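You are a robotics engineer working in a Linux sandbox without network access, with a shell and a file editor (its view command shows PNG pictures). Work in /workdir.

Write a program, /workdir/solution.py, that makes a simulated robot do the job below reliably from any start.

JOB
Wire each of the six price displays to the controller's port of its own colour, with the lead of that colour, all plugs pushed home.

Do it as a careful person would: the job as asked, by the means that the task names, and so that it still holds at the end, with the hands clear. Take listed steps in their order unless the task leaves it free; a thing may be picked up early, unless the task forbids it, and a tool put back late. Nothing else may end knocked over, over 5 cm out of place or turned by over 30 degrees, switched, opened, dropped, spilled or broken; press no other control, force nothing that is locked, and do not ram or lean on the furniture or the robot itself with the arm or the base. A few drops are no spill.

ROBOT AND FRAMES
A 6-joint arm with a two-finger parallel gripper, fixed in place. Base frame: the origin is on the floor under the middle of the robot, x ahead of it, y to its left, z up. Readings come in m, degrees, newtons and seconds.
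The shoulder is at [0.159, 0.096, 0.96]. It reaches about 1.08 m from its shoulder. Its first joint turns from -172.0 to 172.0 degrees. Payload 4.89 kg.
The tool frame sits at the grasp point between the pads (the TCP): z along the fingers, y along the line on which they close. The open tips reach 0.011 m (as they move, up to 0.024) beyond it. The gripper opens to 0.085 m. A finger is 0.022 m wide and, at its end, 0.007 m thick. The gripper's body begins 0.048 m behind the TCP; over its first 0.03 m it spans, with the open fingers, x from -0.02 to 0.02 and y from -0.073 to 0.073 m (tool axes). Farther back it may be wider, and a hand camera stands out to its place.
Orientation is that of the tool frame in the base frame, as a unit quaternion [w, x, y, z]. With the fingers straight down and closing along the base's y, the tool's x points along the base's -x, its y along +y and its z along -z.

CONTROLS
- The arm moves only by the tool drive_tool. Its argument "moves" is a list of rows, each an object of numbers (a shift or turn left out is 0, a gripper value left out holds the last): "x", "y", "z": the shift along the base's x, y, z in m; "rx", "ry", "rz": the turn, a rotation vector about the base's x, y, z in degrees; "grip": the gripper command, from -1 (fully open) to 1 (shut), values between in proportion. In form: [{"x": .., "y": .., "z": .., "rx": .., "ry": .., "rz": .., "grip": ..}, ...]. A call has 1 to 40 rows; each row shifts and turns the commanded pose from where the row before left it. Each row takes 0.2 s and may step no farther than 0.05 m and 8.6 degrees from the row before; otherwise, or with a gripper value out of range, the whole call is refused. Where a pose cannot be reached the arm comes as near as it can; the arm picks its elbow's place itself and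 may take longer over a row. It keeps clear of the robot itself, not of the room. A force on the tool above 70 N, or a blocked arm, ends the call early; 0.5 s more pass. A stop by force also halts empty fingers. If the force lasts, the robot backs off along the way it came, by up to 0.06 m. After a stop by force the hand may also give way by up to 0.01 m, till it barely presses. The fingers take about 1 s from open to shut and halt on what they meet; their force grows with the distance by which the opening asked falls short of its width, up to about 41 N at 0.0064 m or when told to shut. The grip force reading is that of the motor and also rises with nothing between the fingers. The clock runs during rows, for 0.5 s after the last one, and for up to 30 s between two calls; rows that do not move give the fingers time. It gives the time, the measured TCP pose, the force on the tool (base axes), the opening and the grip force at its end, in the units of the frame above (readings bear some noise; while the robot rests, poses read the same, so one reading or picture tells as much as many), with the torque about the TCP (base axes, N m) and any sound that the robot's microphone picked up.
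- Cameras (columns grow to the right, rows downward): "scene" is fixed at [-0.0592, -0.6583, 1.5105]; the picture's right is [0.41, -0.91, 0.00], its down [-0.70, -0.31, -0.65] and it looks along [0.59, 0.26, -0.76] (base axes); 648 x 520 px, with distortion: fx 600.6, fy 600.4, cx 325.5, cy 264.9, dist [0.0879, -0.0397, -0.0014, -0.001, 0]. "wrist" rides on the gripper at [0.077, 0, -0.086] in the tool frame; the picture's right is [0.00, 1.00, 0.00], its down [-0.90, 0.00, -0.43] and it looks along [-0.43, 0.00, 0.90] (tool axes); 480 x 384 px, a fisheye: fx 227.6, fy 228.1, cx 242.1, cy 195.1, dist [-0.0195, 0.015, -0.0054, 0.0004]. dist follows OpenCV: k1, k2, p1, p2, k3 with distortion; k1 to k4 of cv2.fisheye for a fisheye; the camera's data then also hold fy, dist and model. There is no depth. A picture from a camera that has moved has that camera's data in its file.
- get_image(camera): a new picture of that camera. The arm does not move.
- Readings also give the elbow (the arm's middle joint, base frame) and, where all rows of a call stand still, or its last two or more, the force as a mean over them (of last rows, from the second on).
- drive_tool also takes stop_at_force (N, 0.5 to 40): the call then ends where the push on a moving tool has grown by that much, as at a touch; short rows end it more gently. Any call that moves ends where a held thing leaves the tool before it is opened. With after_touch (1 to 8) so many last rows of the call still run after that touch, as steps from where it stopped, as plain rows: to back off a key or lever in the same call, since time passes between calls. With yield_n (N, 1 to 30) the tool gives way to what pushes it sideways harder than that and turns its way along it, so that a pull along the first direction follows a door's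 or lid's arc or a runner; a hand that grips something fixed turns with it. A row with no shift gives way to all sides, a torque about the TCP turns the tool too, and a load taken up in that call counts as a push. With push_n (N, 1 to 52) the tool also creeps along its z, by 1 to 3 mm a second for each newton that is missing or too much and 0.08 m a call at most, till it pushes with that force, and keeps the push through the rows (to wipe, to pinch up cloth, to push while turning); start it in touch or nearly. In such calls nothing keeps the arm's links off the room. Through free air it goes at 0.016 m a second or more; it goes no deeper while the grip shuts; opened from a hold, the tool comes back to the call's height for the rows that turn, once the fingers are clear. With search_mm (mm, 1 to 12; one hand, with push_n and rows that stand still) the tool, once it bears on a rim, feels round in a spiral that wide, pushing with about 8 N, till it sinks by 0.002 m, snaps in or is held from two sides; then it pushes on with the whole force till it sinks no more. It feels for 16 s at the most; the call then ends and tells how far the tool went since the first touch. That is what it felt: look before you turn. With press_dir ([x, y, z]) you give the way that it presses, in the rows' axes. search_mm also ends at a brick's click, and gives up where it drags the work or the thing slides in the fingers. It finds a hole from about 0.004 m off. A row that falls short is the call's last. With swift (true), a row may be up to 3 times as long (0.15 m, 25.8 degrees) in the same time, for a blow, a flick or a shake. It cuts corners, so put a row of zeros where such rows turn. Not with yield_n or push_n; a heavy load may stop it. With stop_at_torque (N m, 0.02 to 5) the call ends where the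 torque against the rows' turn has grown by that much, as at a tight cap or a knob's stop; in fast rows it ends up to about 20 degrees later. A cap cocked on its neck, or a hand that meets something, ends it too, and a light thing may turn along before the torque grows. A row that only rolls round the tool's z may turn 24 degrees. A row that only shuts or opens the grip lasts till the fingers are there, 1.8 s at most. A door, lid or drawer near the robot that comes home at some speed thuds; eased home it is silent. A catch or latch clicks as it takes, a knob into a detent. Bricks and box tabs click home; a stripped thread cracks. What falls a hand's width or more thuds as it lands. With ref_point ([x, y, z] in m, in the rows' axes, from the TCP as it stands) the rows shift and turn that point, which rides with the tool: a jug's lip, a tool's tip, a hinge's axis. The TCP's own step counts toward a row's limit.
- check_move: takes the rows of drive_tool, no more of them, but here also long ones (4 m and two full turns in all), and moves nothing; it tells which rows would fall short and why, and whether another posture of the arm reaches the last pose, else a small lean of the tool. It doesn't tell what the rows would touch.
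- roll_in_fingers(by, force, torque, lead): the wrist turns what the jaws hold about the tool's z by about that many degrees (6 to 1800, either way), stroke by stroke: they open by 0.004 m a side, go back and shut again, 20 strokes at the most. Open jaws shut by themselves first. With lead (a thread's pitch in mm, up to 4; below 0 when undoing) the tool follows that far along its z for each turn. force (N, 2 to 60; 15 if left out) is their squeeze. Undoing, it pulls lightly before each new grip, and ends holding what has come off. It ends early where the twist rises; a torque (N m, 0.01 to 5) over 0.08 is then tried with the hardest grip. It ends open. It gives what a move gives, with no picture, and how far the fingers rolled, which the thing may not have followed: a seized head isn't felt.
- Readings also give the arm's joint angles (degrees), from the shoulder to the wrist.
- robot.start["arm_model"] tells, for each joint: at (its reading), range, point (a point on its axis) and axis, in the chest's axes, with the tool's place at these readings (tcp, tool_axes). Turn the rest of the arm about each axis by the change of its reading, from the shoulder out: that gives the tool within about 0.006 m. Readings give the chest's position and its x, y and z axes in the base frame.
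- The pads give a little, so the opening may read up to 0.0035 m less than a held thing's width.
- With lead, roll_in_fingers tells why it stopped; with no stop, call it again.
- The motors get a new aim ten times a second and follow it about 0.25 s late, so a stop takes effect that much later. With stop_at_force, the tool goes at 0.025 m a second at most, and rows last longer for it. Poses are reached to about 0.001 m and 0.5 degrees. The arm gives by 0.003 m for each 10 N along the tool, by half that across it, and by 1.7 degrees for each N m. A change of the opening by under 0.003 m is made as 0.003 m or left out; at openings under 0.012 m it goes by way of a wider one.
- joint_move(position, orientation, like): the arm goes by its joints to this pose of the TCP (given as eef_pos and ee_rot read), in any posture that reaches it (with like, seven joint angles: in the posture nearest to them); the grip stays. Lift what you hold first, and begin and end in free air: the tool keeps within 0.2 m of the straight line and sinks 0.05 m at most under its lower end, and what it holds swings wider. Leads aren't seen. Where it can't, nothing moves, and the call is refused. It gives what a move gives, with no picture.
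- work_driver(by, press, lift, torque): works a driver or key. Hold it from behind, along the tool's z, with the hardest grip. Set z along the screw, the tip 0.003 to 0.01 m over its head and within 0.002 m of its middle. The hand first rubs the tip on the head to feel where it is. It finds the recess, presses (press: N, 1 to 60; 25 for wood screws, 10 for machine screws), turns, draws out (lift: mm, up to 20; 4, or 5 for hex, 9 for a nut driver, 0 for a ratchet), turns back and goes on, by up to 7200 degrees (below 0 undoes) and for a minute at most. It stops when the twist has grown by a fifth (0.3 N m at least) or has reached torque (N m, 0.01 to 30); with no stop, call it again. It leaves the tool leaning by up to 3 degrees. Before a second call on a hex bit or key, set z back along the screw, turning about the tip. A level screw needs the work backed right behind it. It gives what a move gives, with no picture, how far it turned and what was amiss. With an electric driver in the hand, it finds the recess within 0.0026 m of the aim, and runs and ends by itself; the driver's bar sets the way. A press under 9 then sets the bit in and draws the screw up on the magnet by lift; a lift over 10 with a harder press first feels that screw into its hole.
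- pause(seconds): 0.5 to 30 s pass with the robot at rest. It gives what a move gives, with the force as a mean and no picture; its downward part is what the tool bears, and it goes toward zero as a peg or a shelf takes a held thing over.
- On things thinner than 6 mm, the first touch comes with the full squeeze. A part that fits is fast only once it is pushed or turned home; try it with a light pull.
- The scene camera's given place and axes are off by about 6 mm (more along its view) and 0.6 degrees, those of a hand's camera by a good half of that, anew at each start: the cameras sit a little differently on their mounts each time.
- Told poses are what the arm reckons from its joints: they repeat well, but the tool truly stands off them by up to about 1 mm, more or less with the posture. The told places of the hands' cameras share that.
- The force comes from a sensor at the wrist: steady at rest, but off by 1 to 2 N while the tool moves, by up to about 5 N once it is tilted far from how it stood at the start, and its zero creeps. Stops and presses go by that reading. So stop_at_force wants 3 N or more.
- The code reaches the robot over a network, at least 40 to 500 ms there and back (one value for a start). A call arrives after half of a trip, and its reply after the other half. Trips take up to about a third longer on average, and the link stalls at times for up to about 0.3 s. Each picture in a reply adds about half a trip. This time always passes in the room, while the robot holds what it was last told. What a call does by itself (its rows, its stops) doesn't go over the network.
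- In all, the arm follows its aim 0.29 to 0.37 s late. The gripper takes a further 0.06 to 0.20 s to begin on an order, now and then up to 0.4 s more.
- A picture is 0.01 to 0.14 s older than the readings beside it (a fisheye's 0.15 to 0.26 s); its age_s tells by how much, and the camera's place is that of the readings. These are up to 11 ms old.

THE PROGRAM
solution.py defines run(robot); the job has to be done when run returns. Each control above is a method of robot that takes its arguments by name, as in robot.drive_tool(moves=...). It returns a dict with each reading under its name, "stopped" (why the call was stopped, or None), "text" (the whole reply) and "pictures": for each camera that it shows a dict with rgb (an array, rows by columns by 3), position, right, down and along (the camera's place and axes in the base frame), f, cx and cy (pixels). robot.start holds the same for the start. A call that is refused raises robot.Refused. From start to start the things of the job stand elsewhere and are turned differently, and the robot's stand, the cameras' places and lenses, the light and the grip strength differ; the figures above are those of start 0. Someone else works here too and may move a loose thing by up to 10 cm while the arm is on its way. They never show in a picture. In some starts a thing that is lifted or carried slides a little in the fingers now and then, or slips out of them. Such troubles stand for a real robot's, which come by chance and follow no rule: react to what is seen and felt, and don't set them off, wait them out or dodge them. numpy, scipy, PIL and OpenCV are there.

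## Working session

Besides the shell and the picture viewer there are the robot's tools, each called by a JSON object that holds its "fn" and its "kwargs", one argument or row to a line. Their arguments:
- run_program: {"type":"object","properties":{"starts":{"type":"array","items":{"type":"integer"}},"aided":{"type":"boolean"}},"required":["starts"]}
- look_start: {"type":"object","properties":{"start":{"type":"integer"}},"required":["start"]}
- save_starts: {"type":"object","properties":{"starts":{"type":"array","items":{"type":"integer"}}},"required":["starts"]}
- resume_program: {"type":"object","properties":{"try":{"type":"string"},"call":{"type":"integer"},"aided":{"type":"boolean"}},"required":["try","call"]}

Start 0 reads:
t: 0.0
eef_pos: [0.405, -0.1627, 1.0783]
ee_rot: [0.0, 0.0, 1.0, 0.0]
force: [0.0, 0.0, 0.0]
ft_torque: [0.0, 0.0, 0.0]
opening: 0.0851
finger_force: 0.0
joint angles: [-45.8, -18.2, 0.0, 114.5, 96.4, 90.1, -45.8]
elbow: [-0.027, 0.1, 1.364]
chest position: [0.0001, -0.0, 0.96]
chest axes: [[1.0, 0.0, 0.0], [0.0, 1.0, 0.0], [0.0, 0.0, 1.0]]
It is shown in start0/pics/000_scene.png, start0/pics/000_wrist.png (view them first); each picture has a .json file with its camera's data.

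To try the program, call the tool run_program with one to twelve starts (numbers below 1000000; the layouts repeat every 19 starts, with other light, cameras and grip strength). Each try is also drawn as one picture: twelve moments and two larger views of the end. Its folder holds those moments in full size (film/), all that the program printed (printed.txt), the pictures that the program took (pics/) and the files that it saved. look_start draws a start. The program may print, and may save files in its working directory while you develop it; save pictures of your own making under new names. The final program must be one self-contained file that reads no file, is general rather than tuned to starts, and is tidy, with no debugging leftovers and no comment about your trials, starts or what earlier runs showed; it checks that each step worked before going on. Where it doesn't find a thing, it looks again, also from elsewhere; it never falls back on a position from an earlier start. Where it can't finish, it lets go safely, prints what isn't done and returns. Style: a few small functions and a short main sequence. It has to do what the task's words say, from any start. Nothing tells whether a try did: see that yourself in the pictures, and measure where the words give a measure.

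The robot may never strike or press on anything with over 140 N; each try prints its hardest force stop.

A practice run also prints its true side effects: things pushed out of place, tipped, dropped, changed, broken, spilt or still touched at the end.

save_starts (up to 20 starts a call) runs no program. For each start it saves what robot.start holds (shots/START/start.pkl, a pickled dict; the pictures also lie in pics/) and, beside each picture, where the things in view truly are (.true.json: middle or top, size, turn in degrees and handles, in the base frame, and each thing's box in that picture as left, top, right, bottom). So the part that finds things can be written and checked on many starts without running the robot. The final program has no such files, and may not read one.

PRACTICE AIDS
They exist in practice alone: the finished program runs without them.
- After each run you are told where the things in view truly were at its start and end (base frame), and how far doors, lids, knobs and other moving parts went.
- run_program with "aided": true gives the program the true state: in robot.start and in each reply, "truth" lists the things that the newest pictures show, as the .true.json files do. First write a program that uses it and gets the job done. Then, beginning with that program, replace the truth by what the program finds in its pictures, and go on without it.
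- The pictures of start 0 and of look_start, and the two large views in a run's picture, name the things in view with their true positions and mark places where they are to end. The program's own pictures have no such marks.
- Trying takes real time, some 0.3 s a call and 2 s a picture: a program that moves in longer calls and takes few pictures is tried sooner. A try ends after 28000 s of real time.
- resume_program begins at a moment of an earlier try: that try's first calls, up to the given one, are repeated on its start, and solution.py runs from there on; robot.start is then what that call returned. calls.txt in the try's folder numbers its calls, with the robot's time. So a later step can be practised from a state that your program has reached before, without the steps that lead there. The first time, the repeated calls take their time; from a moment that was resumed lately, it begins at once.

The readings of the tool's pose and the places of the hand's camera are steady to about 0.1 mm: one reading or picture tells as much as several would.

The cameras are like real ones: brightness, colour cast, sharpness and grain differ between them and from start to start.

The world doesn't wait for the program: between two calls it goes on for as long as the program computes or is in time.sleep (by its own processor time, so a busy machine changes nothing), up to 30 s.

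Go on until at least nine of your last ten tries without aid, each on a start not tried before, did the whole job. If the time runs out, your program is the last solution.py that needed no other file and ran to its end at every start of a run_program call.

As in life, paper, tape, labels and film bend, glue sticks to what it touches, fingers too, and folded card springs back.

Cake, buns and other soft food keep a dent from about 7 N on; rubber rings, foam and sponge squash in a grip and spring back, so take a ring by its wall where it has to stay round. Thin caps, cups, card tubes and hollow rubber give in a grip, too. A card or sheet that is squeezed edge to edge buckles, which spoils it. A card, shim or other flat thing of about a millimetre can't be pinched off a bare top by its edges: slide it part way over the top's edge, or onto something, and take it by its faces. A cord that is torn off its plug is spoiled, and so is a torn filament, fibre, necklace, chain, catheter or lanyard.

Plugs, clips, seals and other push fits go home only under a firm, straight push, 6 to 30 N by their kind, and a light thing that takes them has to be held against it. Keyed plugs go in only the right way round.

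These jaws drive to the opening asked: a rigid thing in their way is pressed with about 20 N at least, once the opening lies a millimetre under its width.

```bash
cd /workdir; ls -laR . | head -50; cat start0/pics/*.json; nproc; python3 -V
```

```text
.:
total 16
drwxr-xr-x  4 agent agent 4096 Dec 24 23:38 .
drwxr-xr-x 22 root  root  4096 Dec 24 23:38 ..
drwxr-xr-x  2 agent agent 4096 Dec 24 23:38 pics
drwxr-xr-x  3 agent agent 4096 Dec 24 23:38 start0

./pics:
total 8
drwxr-xr-x 2 agent agent 4096 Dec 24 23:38 .
drwxr-xr-x 4 agent agent 4096 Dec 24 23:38 ..

./start0:
total 12
drwxr-xr-x 3 agent agent 4096 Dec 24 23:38 .
drwxr-xr-x 4 agent agent 4096 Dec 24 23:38 ..
drwxr-xr-x 2 agent agent 4096 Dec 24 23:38 pics

./start0/pics:
total 864
drwxr-xr-x 2 agent agent   4096 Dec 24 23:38 .
drwxr-xr-x 3 agent agent   4096 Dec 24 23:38 ..
-rw-r--r-- 1 agent agent    278 Jan  1  1970 000_scene.json
-rw-r--r-- 1 agent agent 543881 Jan  1  1970 000_scene.png
-rw-r--r-- 1 agent agent    273 Jan  1  1970 000_wrist.json
-rw-r--r-- 1 agent agent 322957 Jan  1  1970 000_wrist.png
{"position": [-0.0592, -0.6583, 1.5105], "right": [0.4065, -0.9137, 0.0], "down": [-0.6959, -0.3096, -0.6479], "along": [0.592, 0.2634, -0.7617], "f": 600.6, "cx": 325.5, "cy": 264.9, "fy": 600.4, "dist": [0.0879, -0.0397, -0.0014, -0.001, 0], "model": "radial", "age_s": 0.025}{"position": [0.3273, -0.1629, 1.164], "right": [0.0009, 1.0, -0.0011], "down": [0.9034, -0.0003, 0.4288], "along": [0.4288, -0.0013, -0.9034], "f": 227.6, "cx": 242.1, "cy": 195.1, "fy": 228.1, "dist": [-0.0195, 0.015, -0.0054, 0.0004], "model": "fisheye", "age_s": 0.192}2
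Python 3.13.15
```

View /workdir/start0/pics/000_scene.png

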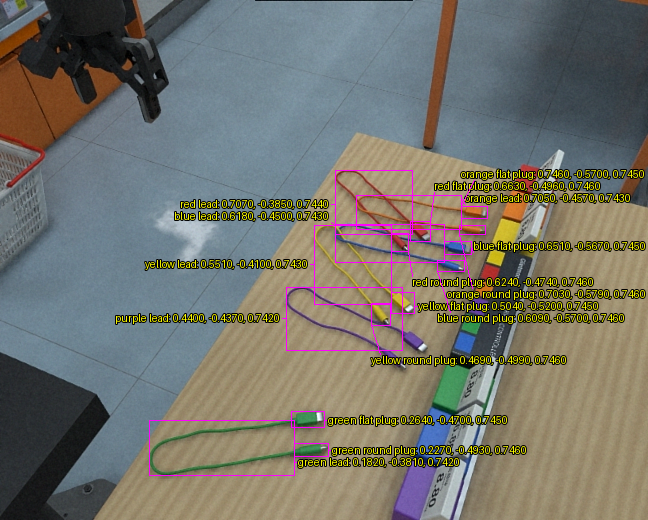

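View /workdir/start0/pics/000_wrist.png

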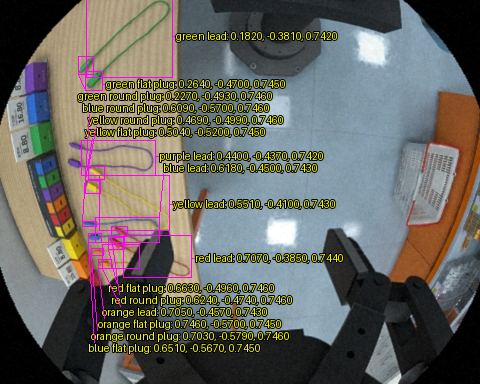

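{"fn": "save_starts", "kwargs": {
  "starts": [0,1,2,3,4,5,6,7,8,9,10,11,12,13,14,15,16,17,18]
}}

```text
shots/0: start.pkl, pics/000_scene.true.json, pics/000_wrist.true.json
shots/1: start.pkl, pics/000_scene.true.json, pics/000_wrist.true.json
shots/2: start.pkl, pics/000_scene.true.json, pics/000_wrist.true.json
shots/3: start.pkl, pics/000_scene.true.json, pics/000_wrist.true.json
shots/4: start.pkl, pics/000_scene.true.json, pics/000_wrist.true.json
shots/5: start.pkl, pics/000_scene.true.json, pics/000_wrist.true.json
shots/6: start.pkl, pics/000_scene.true.json, pics/000_wrist.true.json
shots/7: start.pkl, pics/000_scene.true.json, pics/000_wrist.true.json
shots/8: start.pkl, pics/000_scene.true.json, pics/000_wrist.true.json
shots/9: start.pkl, pics/000_scene.true.json, pics/000_wrist.true.json
shots/10: start.pkl, pics/000_scene.true.json, pics/000_wrist.true.json
shots/11: start.pkl, pics/000_scene.true.json, pics/000_wrist.true.json
shots/12: start.pkl, pics/000_scene.true.json, pics/000_wrist.true.json
shots/13: start.pkl, pics/000_scene.true.json, pics/000_wrist.true.json
shots/14: start.pkl, pics/000_scene.true.json, pics/000_wrist.true.json
shots/15: start.pkl, pics/000_scene.true.json, pics/000_wrist.true.json
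shots/16: start.pkl, pics/000_scene.true.json, pics/000_wrist.true.json
shots/17: start.pkl, pics/000_scene.true.json, pics/000_wrist.true.json
shots/18: start.pkl, pics/000_scene.true.json, pics/000_wrist.true.json
```

{"fn": "look_start", "kwargs": {
  "start": 1
}}

```text
t: 0.0
eef_pos: [0.0302, -0.5442, 1.0254]
ee_rot: [0.0, 0.0, 1.0, 0.0]
force: [0.0, 0.0, 0.0]
ft_torque: [0.0, 0.0, 0.0]
opening: 0.0853
finger_force: 0.0
joint angles: [-107.4, 7.2, 0.0, 99.7, 107.0, 90.0, -107.4]
elbow: [0.0511, -0.0532, 1.382]
chest position: [0.0001, 0.0001, 0.96]
chest axes: [[1.0, 0.0, 0.0], [0.0, 1.0, 0.0], [0.0, 0.0, 1.0]]
pictures: runs/002_start1/pics/000_scene.png, runs/002_start1/pics/000_wrist.png
```

```bash
cd /workdir; ls shots/0 shots/0/pics; python3 -c "
import json,pickle
d=json.load(open('shots/0/pics/000_scene.true.json'))
print(type(d))
for x in (d if isinstance(d,list) else d.items()): print(x)
s=pickle.load(open('shots/0/start.pkl','rb'))
for k,v in s.items():
    if k!='pictures': print(k,':',v)
print({k:(v if k!='rgb' else v.shape) for k,v in s['pictures']['wrist'].items()})
"
```

```text
shots/0:
pics
start.pkl

shots/0/pics:
000_scene.json
000_scene.png
000_scene.true.json
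000_wrist.json
000_wrist.png
000_wrist.true.json
<class 'dict'>
('time_s', 0.0)
('things', [{'name': 'red lead', 'centre': [0.707, -0.385, 0.744], 'corners': [[0.739, -0.305, 0.744], [0.635, -0.456, 0.746], [0.674, -0.479, 0.747], [0.766, -0.324, 0.742]], 'top_z': 0.747, 'box': [335, 170, 412, 234]}, {'name': 'red flat plug', 'centre': [0.663, -0.496, 0.746], 'size': [0.016, 0.011, 0.045], 'yaw': 148.0, 'tilt': 88, 'foot_top_z': [0.74, 0.753], 'box': [410, 221, 430, 241]}, {'name': 'red round plug', 'centre': [0.624, -0.474, 0.746], 'size': [0.012, 0.012, 0.046], 'yaw': 148.0, 'tilt': 89, 'foot_top_z': [0.739, 0.752], 'box': [391, 233, 408, 251]}, {'name': 'orange lead', 'centre': [0.705, -0.457, 0.743], 'corners': [[0.707, -0.372, 0.742], [0.675, -0.378, 0.744], [0.699, -0.559, 0.746], [0.743, -0.549, 0.745]], 'top_z': 0.746, 'box': [356, 195, 461, 229]}, {'name': 'orange flat plug', 'centre': [0.746, -0.57, 0.745], 'size': [0.016, 0.011, 0.045], 'yaw': -172.0, 'tilt': 90, 'foot_top_z': [0.74, 0.751], 'box': [461, 206, 487, 218]}, {'name': 'orange round plug', 'centre': [0.703, -0.579, 0.746], 'size': [0.012, 0.012, 0.046], 'yaw': -169.0, 'tilt': 90, 'foot_top_z': [0.739, 0.752], 'box': [459, 225, 485, 234]}, {'name': 'yellow lead', 'centre': [0.551, -0.41, 0.743], 'corners': [[0.586, -0.333, 0.744], [0.481, -0.482, 0.746], [0.513, -0.502, 0.745], [0.612, -0.35, 0.747]], 'top_z': 0.747, 'box': [314, 225, 391, 304]}, {'name': 'yellow flat plug', 'centre': [0.504, -0.52, 0.745], 'size': [0.016, 0.011, 0.045], 'yaw': 153.0, 'tilt': 90, 'foot_top_z': [0.74, 0.751], 'box': [391, 292, 414, 313]}, {'name': 'yellow round plug', 'centre': [0.469, -0.499, 0.746], 'size': [0.012, 0.012, 0.046], 'yaw': 145.0, 'tilt': 90, 'foot_top_z': [0.74, 0.752], 'box': [371, 303, 390, 325]}, {'name':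 'green lead', 'centre': [0.182, -0.381, 0.742], 'corners': [[0.149, -0.303, 0.742], [0.123, -0.321, 0.742], [0.216, -0.476, 0.746], [0.253, -0.452, 0.745]], 'top_z': 0.746, 'box': [149, 420, 294, 475]}, {'name': 'green flat plug', 'centre': [0.264, -0.47, 0.745], 'size': [0.016, 0.011, 0.045], 'yaw': -148.0, 'tilt': 90, 'foot_top_z': [0.74, 0.751], 'box': [291, 411, 324, 427]}, {'name': 'green round plug', 'centre': [0.227, -0.493, 0.746], 'size': [0.012, 0.012, 0.046], 'yaw': -148.0, 'tilt': 90, 'foot_top_z': [0.74, 0.752], 'box': [294, 443, 328, 456]}, {'name': 'blue lead', 'centre': [0.618, -0.45, 0.743], 'corners': [[0.628, -0.372, 0.742], [0.592, -0.371, 0.745], [0.609, -0.549, 0.746], [0.649, -0.547, 0.746]], 'top_z': 0.746, 'box': [335, 224, 444, 262]}, {'name': 'blue flat plug', 'centre': [0.651, -0.567, 0.745], 'size': [0.016, 0.011, 0.045], 'yaw': -173.0, 'tilt': 90, 'foot_top_z': [0.74, 0.751], 'box': [444, 241, 471, 254]}, {'name': 'blue round plug', 'centre': [0.609, -0.57, 0.746], 'size': [0.012, 0.012, 0.046], 'yaw': 179.0, 'tilt': 90, 'foot_top_z': [0.739, 0.752], 'box': [437, 260, 464, 271]}, {'name': 'purple lead', 'centre': [0.44, -0.437, 0.742], 'corners': [[0.432, -0.355, 0.742], [0.409, -0.527, 0.746], [0.45, -0.543, 0.745], [0.467, -0.358, 0.742]], 'top_z': 0.746, 'box': [286, 287, 402, 350]}])
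stopped : None
text : t: 0.0
eef_pos: [0.405, -0.1627, 1.0783]
ee_rot: [0.0, 0.0, 1.0, 0.0]
force: [0.0, 0.0, 0.0]
ft_torque: [0.0, 0.0, 0.0]
opening: 0.0851
finger_force: 0.0
joint angles: [-45.8, -18.2, 0.0, 114.5, 96.4, 90.1, -45.8]
elbow: [-0.027, 0.1, 1.364]
chest position: [0.0001, -0.0, 0.96]
chest axes: [[1.0, 0.0, 0.0], [0.0, 1.0, 0.0], [0.0, 0.0, 1.0]]
t : 0.0
eef_pos : [0.405, -0.1627, 1.0783]
ee_rot : [0.0, 0.0, 1.0, 0.0]
force : [0.0, 0.0, 0.0]
ft_torque : [0.0, 0.0, 0.0]
opening : 0.0851
finger_force : 0.0
joint angles : [-45.8, -18.2, 0.0, 114.5, 96.4, 90.1, -45.8]
elbow : [-0.027, 0.1, 1.364]
chest position : [0.0001, -0.0, 0.96]
chest axes : [[1.0, 0.0, 0.0], [0.0, 1.0, 0.0], [0.0, 0.0, 1.0]]
arm_model : {'at': [-45.81, -18.16, 0.0, 114.52, 96.35, 90.05, -45.84], 'range': [[-170.0, 170.0], [-95.0, 112.0], [0.0, 0.0], [2.0, 164.0], [-66.0, 273.0], [-170.0, 170.0], [-175.0, 175.0]], 'point': [[0.06, 0.0, 0.0], [0.159, 0.0962, 0.0], [0.159, 0.0962, 0.0], [-0.0273, 0.0999, 0.4038], [0.2442, -0.1795, 0.3604], [0.3353, -0.091, 0.3604], [0.4049, -0.1627, 0.2604]], 'axis': [[0.0, 0.0, 1.0], [0.7171, 0.697, 0.0], [0.0, 0.0, 0.0], [0.7171, 0.697, 0.0], [-0.7171, -0.697, 0.0], [-0.697, 0.7171, 0.0001], [-0.0007, -0.0006, -1.0]], 'slides': [False, False, False, False, False, False, False], 'tcp': [0.4048, -0.1628, 0.1184], 'tool_axes': [[-1.0, -0.0005, 0.0007], [-0.0005, 1.0, -0.0006], [-0.0007, -0.0006, -1.0]]}
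{'position': array([ 0.3273, -0.1629,  1.164 ]), 'right': array([ 9.0e-04,  1.0e+00, -1.1e-03]), 'down': array([ 9.034e-01, -3.000e-04,  4.288e-01]), 'along': array([ 0.4288, -0.0013, -0.9034]), 'f': 227.6, 'cx': 242.1, 'cy': 195.1, 'fy': 228.1, 'dist': array([-0.0195,  0.015 , -0.0054,  0.0004]), 'model': 'fisheye', 'age_s': 0.192, 'rgb': (384, 480, 3)}
```

View /workdir/runs/002_start1/pics/000_scene.png

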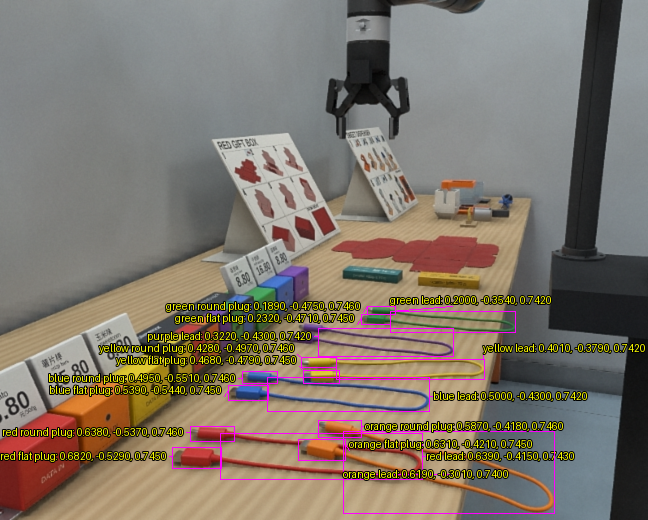

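View /workdir/runs/002_start1/pics/000_wrist.png

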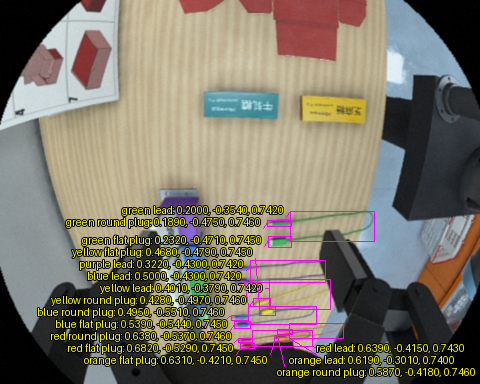

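```bash
cd /workdir; mkdir -p v; python3 -c "
from PIL import Image
import numpy as np
for cam in ['scene','wrist']:
  for part,(a,b) in enumerate([(0,6),(6,12),(12,19)]):
    ims=[Image.open(f'shots/{i}/pics/000_{cam}.png').convert('RGB') for i in range(a,b)]
    W,H=(648,520) if cam=='scene' else (480,384)
    out=Image.new('RGB',(W*3,H*((len(ims)+2)//3)))
    for k,im in enumerate(ims):
        print(cam,a+k,im.size)
        out.paste(im.resize((W,H)),((k%3)*W,(k//3)*H))
    out.save(f'v/{cam}{part}.png')
"
python3 -c "
import pickle,json
for i in range(19):
    s=pickle.load(open(f'/workdir/shots/{i}/start.pkl','rb'))
    print(i,s['eef_pos'],s['ee_rot'],s['chest position'],s['chest axes'][0], s['joint angles'])
    for c,p in s['pictures'].items(): print('   ',c,p['position'],p['along'],p['f'],p['cx'],p['cy'],p.get('model'),p.get('dist'),p['rgb'].shape)
"
```

```text
scene 0 (648, 520)
scene 1 (648, 520)
scene 2 (648, 520)
scene 3 (648, 520)
scene 4 (648, 520)
scene 5 (648, 520)
scene 6 (648, 520)
scene 7 (648, 520)
scene 8 (648, 520)
scene 9 (648, 520)
scene 10 (648, 520)
scene 11 (648, 520)
scene 12 (648, 520)
scene 13 (648, 520)
scene 14 (648, 520)
scene 15 (648, 520)
scene 16 (648, 520)
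scene 17 (648, 520)
scene 18 (648, 520)
wrist 0 (480, 384)
wrist 1 (480, 384)
wrist 2 (480, 384)
wrist 3 (480, 384)
wrist 4 (480, 384)
wrist 5 (480, 384)
wrist 6 (480, 384)
wrist 7 (480, 384)
wrist 8 (480, 384)
wrist 9 (480, 384)
wrist 10 (480, 384)
wrist 11 (480, 384)
wrist 12 (480, 384)
wrist 13 (480, 384)
wrist 14 (480, 384)
wrist 15 (480, 384)
wrist 16 (480, 384)
wrist 17 (480, 384)
wrist 18 (480, 384)
0 [0.405, -0.1627, 1.0783] [0.0, 0.0, 1.0, 0.0] [0.0001, -0.0, 0.96] [1.0, 0.0, 0.0] [-45.8, -18.2, 0.0, 114.5, 96.4, 90.1, -45.8]
    scene [-0.0592 -0.6583  1.5105] [ 0.592   0.2634 -0.7617] 600.6 325.5 264.9 radial [ 0.0879 -0.0397 -0.0014 -0.001   0.    ] (520, 648, 3)
    wrist [ 0.3273 -0.1629  1.164 ] [ 0.4288 -0.0013 -0.9034] 227.6 242.1 195.1 fisheye [-0.0195  0.015  -0.0054  0.0004] (384, 480, 3)
1 [0.0302, -0.5442, 1.0254] [0.0, 0.0, 1.0, 0.0] [0.0001, 0.0001, 0.96] [1.0, 0.0, 0.0] [-107.4, 7.2, 0.0, 99.7, 107.0, 90.0, -107.4]
    scene [ 1.1623 -0.2335  1.0665] [-0.918  -0.3196 -0.2347] 635.1 325.5 264.9 radial [ 0.0879 -0.0397 -0.0014 -0.001   0.    ] (520, 648, 3)
    wrist [-0.0465 -0.5452  1.111 ] [ 4.285e-01  1.000e-04 -9.036e-01] 227.6 242.1 195.1 fisheye [-0.0195  0.015  -0.0054  0.0004] (384, 480, 3)
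2 [-0.0426, 0.4995, 1.0539] [0.0, 0.0, 1.0, 0.0] [0.0, -0.0, 0.96] [1.0, 0.0, 0.0] [86.4, 1.4, 0.0, 101.7, 103.2, 90.0, 86.4]
    scene [0.2533 0.589  1.7764] [ 0.1439 -0.0674 -0.9873] 694.3 325.5 264.9 radial [ 0.0879 -0.0397 -0.0014 -0.001   0.    ] (520, 648, 3)
    wrist [-0.12    0.4999  1.1391] [ 4.299e-01 -2.000e-04 -9.029e-01] 227.6 242.1 195.1 fisheye [-0.0195  0.015  -0.0054  0.0004] (384, 480, 3)
3 [0.4139, -0.2089, 1.0165] [-0.001, 0.0, 1.0, -0.001] [-0.0, -0.0001, 0.9599] [1.0, 0.0004, 0.0] [-49.5, -11.6, 0.0, 119.1, 107.5, 90.2, -49.5]
    scene [ 0.1716 -0.556   1.1543] [ 0.5374  0.7842 -0.3102] 694.3 325.5 264.9 radial [ 0.0879 -0.0397 -0.0014 -0.001   0.    ] (520, 648, 3)
    wrist [ 0.3378 -0.2084  1.1021] [ 4.276e-01 -6.000e-04 -9.039e-01] 227.6 242.1 195.1 fisheye [-0.0195  0.015  -0.0054  0.0004] (384, 480, 3)
4 [0.1159, -0.5055, 1.0194] [0.0, 0.0, 1.0, 0.0] [-0.0001, -0.0001, 0.96] [1.0, 0.0, 0.0] [-99.0, 2.5, 0.0, 105.8, 108.3, 90.0, -98.9]
    scene [0.4883 0.4005 1.0651] [-0.0532 -0.9821 -0.1806] 685.0 325.5 264.9 radial [ 0.0879 -0.0397 -0.0014 -0.001   0.    ] (520, 648, 3)
    wrist [ 0.0393 -0.5045  1.1049] [ 4.314e-01 -1.000e-04 -9.022e-01] 227.6 242.1 195.1 fisheye [-0.0195  0.015  -0.0054  0.0004] (384, 480, 3)
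5 [0.637, -0.0428, 1.0335] [0.0, 0.0, 1.0, 0.0] [-0.0001, 0.0001, 0.96] [1.0, 0.0, 0.0] [-17.6, 11.4, 0.0, 93.5, 104.9, 90.0, -17.6]
    scene [-0.0729 -0.4854  1.5437] [ 0.6184  0.0893 -0.7808] 523.8 325.5 264.9 radial [ 0.0879 -0.0397 -0.0014 -0.001   0.    ] (520, 648, 3)
    wrist [ 0.5608 -0.0432  1.1194] [ 4.296e-01  8.000e-04 -9.030e-01] 227.6 242.1 195.1 fisheye [-0.0195  0.015  -0.0054  0.0004] (384, 480, 3)
6 [0.5642, -0.1043, 1.0249] [0.001, 0.0, 1.0, 0.0] [0.0001, -0.0001, 0.96] [1.0, 0.0, 0.0] [-26.8, 3.1, 0.0, 104.4, 107.5, 90.0, -26.7]
    scene [-0.1007 -0.8272  1.4805] [ 0.5488  0.4078 -0.7298] 509.3 325.5 264.9 radial [ 0.0879 -0.0397 -0.0014 -0.001   0.    ] (520, 648, 3)
    wrist [ 0.4869 -0.1037  1.1105] [ 4.302e-01 -6.000e-04 -9.028e-01] 227.6 242.1 195.1 fisheye [-0.0195  0.015  -0.0054  0.0004] (384, 480, 3)
7 [0.3418, -0.3158, 1.0654] [-0.001, 0.0, 1.0, 0.001] [0.0001, -0.0001, 0.9601] [1.0, 0.0, 0.0] [-66.7, -11.4, 0.0, 111.5, 100.0, 90.0, -66.7]
    scene [-0.1615 -0.7458  1.3665] [ 0.7285  0.3035 -0.6141] 593.6 325.5 264.9 radial [ 0.0879 -0.0397 -0.0014 -0.001   0.    ] (520, 648, 3)
    wrist [ 0.2654 -0.3167  1.151 ] [ 0.4294  0.0013 -0.9032] 227.6 242.1 195.1 fisheye [-0.0195  0.015  -0.0054  0.0004] (384, 480, 3)
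8 [0.0684, -0.5341, 1.0426] [-0.001, 0.0, 1.0, 0.0] [-0.0, 0.0001, 0.96] [1.0, 0.0, 0.0] [-103.6, 5.1, 0.0, 99.5, 104.6, 90.1, -103.6]
    scene [0.6825 0.3643 1.0602] [-0.2605 -0.9468 -0.1888] 694.3 325.5 264.9 radial [ 0.0879 -0.0397 -0.0014 -0.001   0.    ] (520, 648, 3)
    wrist [-0.0091 -0.5342  1.1281] [ 0.4305  0.0011 -0.9025] 227.6 242.1 195.1 fisheye [-0.0195  0.015  -0.0054  0.0004] (384, 480, 3)
9 [0.1301, -0.461, 1.0496] [0.0, 0.0, 1.0, 0.0] [-0.0001, -0.0002, 0.9598] [1.0, 0.0, 0.0] [-98.1, -4.7, 0.0, 108.2, 103.6, 90.0, -98.0]
    scene [ 0.4716 -0.3405  1.7293] [-0.1569 -0.0681 -0.9853] 694.3 325.5 264.9 radial [ 0.0879 -0.0397 -0.0014 -0.001   0.    ] (520, 648, 3)
    wrist [ 0.0529 -0.4609  1.1355] [ 0.4307 -0.0017 -0.9025] 227.6 242.1 195.1 fisheye [-0.0195  0.015  -0.0054  0.0004] (384, 480, 3)
10 [-0.0176, 0.5517, 1.0551] [-0.001, -0.001, 1.0, 0.0] [-0.0001, -0.0, 0.96] [1.0, 0.0004, 0.0] [84.0, 7.8, 0.0, 94.5, 102.3, 89.9, 84.0]
    scene [0.7083 0.9658 1.4545] [-0.4461 -0.5201 -0.7283] 557.5 325.5 264.9 radial [ 0.0879 -0.0397 -0.0014 -0.001   0.    ] (520, 648, 3)
    wrist [-0.0947  0.551   1.1406] [ 0.43    0.0014 -0.9028] 227.6 242.1 195.1 fisheye [-0.0195  0.015  -0.0054  0.0004] (384, 480, 3)
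11 [0.4173, -0.1745, 1.0871] [0.0, 0.0, 1.0, -0.001] [0.0, 0.0, 0.96] [1.0, -0.0002, 0.0] [-45.7, -15.8, 0.0, 111.7, 95.9, 90.0, -45.7]
    scene [ 0.1543 -1.1365  1.5465] [ 0.1592  0.6446 -0.7477] 459.8 325.5 264.9 radial [ 0.0879 -0.0397 -0.0014 -0.001   0.    ] (520, 648, 3)
    wrist [ 0.3402 -0.1749  1.1726] [ 0.4299 -0.001  -0.9029] 227.6 242.1 195.1 fisheye [-0.0195  0.015  -0.0054  0.0004] (384, 480, 3)
12 [0.2609, -0.3572, 1.065] [0.0, 0.0, 1.0, 0.0] [-0.0001, 0.0001, 0.96] [1.0, 0.0, 0.0] [-79.7, -13.5, 0.0, 113.3, 99.8, 90.0, -79.8]
    scene [-0.2346 -0.6618  1.3685] [ 0.7559  0.1996 -0.6235] 563.7 325.5 264.9 radial [ 0.0879 -0.0397 -0.0014 -0.001   0.    ] (520, 648, 3)
    wrist [ 0.1844 -0.3575  1.1505] [ 4.298e-01  5.000e-04 -9.029e-01] 227.6 242.1 195.1 fisheye [-0.0195  0.015  -0.0054  0.0004] (384, 480, 3)
13 [0.0643, -0.483, 1.0957] [-0.001, 0.0, 1.0, -0.001] [-0.0001, 0.0001, 0.9599] [1.0, 0.0, 0.0] [-105.5, -3.4, 0.0, 100.3, 96.9, 90.1, -105.5]
    scene [ 0.7419 -0.0184  1.5813] [-0.3832 -0.5125 -0.7685] 619.1 325.5 264.9 radial [ 0.0879 -0.0397 -0.0014 -0.001   0.    ] (520, 648, 3)
    wrist [-0.013  -0.4836  1.1813] [ 0.4287 -0.0015 -0.9035] 227.6 242.1 195.1 fisheye [-0.0195  0.015  -0.0054  0.0004] (384, 480, 3)
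14 [0.2977, -0.3339, 1.0061] [0.0, 0.0, 1.0, 0.0] [0.0002, -0.0001, 0.96] [1.0, 0.0, 0.0] [-73.6, -11.3, 0.0, 120.4, 109.2, 90.0, -73.6]
    scene [ 0.7656 -0.0364  1.5629] [-0.3247 -0.5394 -0.7769] 609.3 325.5 264.9 radial [ 0.0879 -0.0397 -0.0014 -0.001   0.    ] (520, 648, 3)
    wrist [ 0.2204 -0.3341  1.0914] [ 0.4301 -0.0013 -0.9027] 227.6 242.1 195.1 fisheye [-0.0195  0.015  -0.0054  0.0004] (384, 480, 3)
15 [0.1404, -0.5735, 1.0266] [0.0, 0.0, 1.0, -0.001] [-0.0, -0.0003, 0.9599] [1.0, 0.0, 0.0] [-95.4, 11.7, 0.0, 94.2, 106.0, 90.0, -95.4]
    scene [0.8108 0.0744 1.4709] [-0.357  -0.6819 -0.6385] 659.3 325.5 264.9 radial [ 0.0879 -0.0397 -0.0014 -0.001   0.    ] (520, 648, 3)
    wrist [ 0.0632 -0.5733  1.1125] [ 4.303e-01 -2.000e-04 -9.027e-01] 227.6 242.1 195.1 fisheye [-0.0195  0.015  -0.0054  0.0004] (384, 480, 3)
16 [0.2557, -0.4277, 1.0436] [0.0, 0.001, 1.0, 0.0] [-0.0, 0.0001, 0.9601] [1.0, 0.0, 0.0] [-82.0, -3.9, 0.0, 108.4, 104.5, 90.0, -81.9]
    scene [0.5346 0.1798 1.4653] [-0.2115 -0.7443 -0.6334] 694.3 325.5 264.9 radial [ 0.0879 -0.0397 -0.0014 -0.001   0.    ] (520, 648, 3)
    wrist [ 0.1783 -0.427   1.1292] [ 4.309e-01 -8.000e-04 -9.024e-01] 227.6 242.1 195.1 fisheye [-0.0195  0.015  -0.0054  0.0004] (384, 480, 3)
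17 [0.1157, -0.5196, 1.113] [0.001, 0.003, 1.0, 0.0] [-0.0, 0.0, 0.9599] [1.0, 0.0, 0.0] [-98.8, 1.9, 0.0, 92.5, 94.4, 89.9, -98.4]
    scene [ 1.0425 -0.1183  1.4102] [-0.6702 -0.3976 -0.6267] 492.3 325.5 264.9 radial [ 0.0879 -0.0397 -0.0014 -0.001   0.    ] (520, 648, 3)
    wrist [ 0.0384 -0.5186  1.1985] [ 0.4308 -0.0047 -0.9025] 227.6 242.1 195.1 fisheye [-0.0195  0.015  -0.0054  0.0004] (384, 480, 3)
18 [0.3625, -0.4299, 1.0203] [0.0, 0.0, 1.0, 0.0] [-0.0001, -0.0001, 0.9598] [1.0, 0.0, 0.0] [-69.6, 4.8, 0.0, 103.2, 108.0, 90.0, -69.6]
    scene [0.5258 0.1822 1.3841] [-0.1273 -0.8198 -0.5583] 678.6 325.5 264.9 radial [ 0.0879 -0.0397 -0.0014 -0.001   0.    ] (520, 648, 3)
    wrist [ 0.2873 -0.4295  1.1034] [ 4.307e-01 -8.000e-04 -9.025e-01] 227.6 242.1 195.1 fisheye [-0.0195  0.015  -0.0054  0.0004] (384, 480, 3)
```

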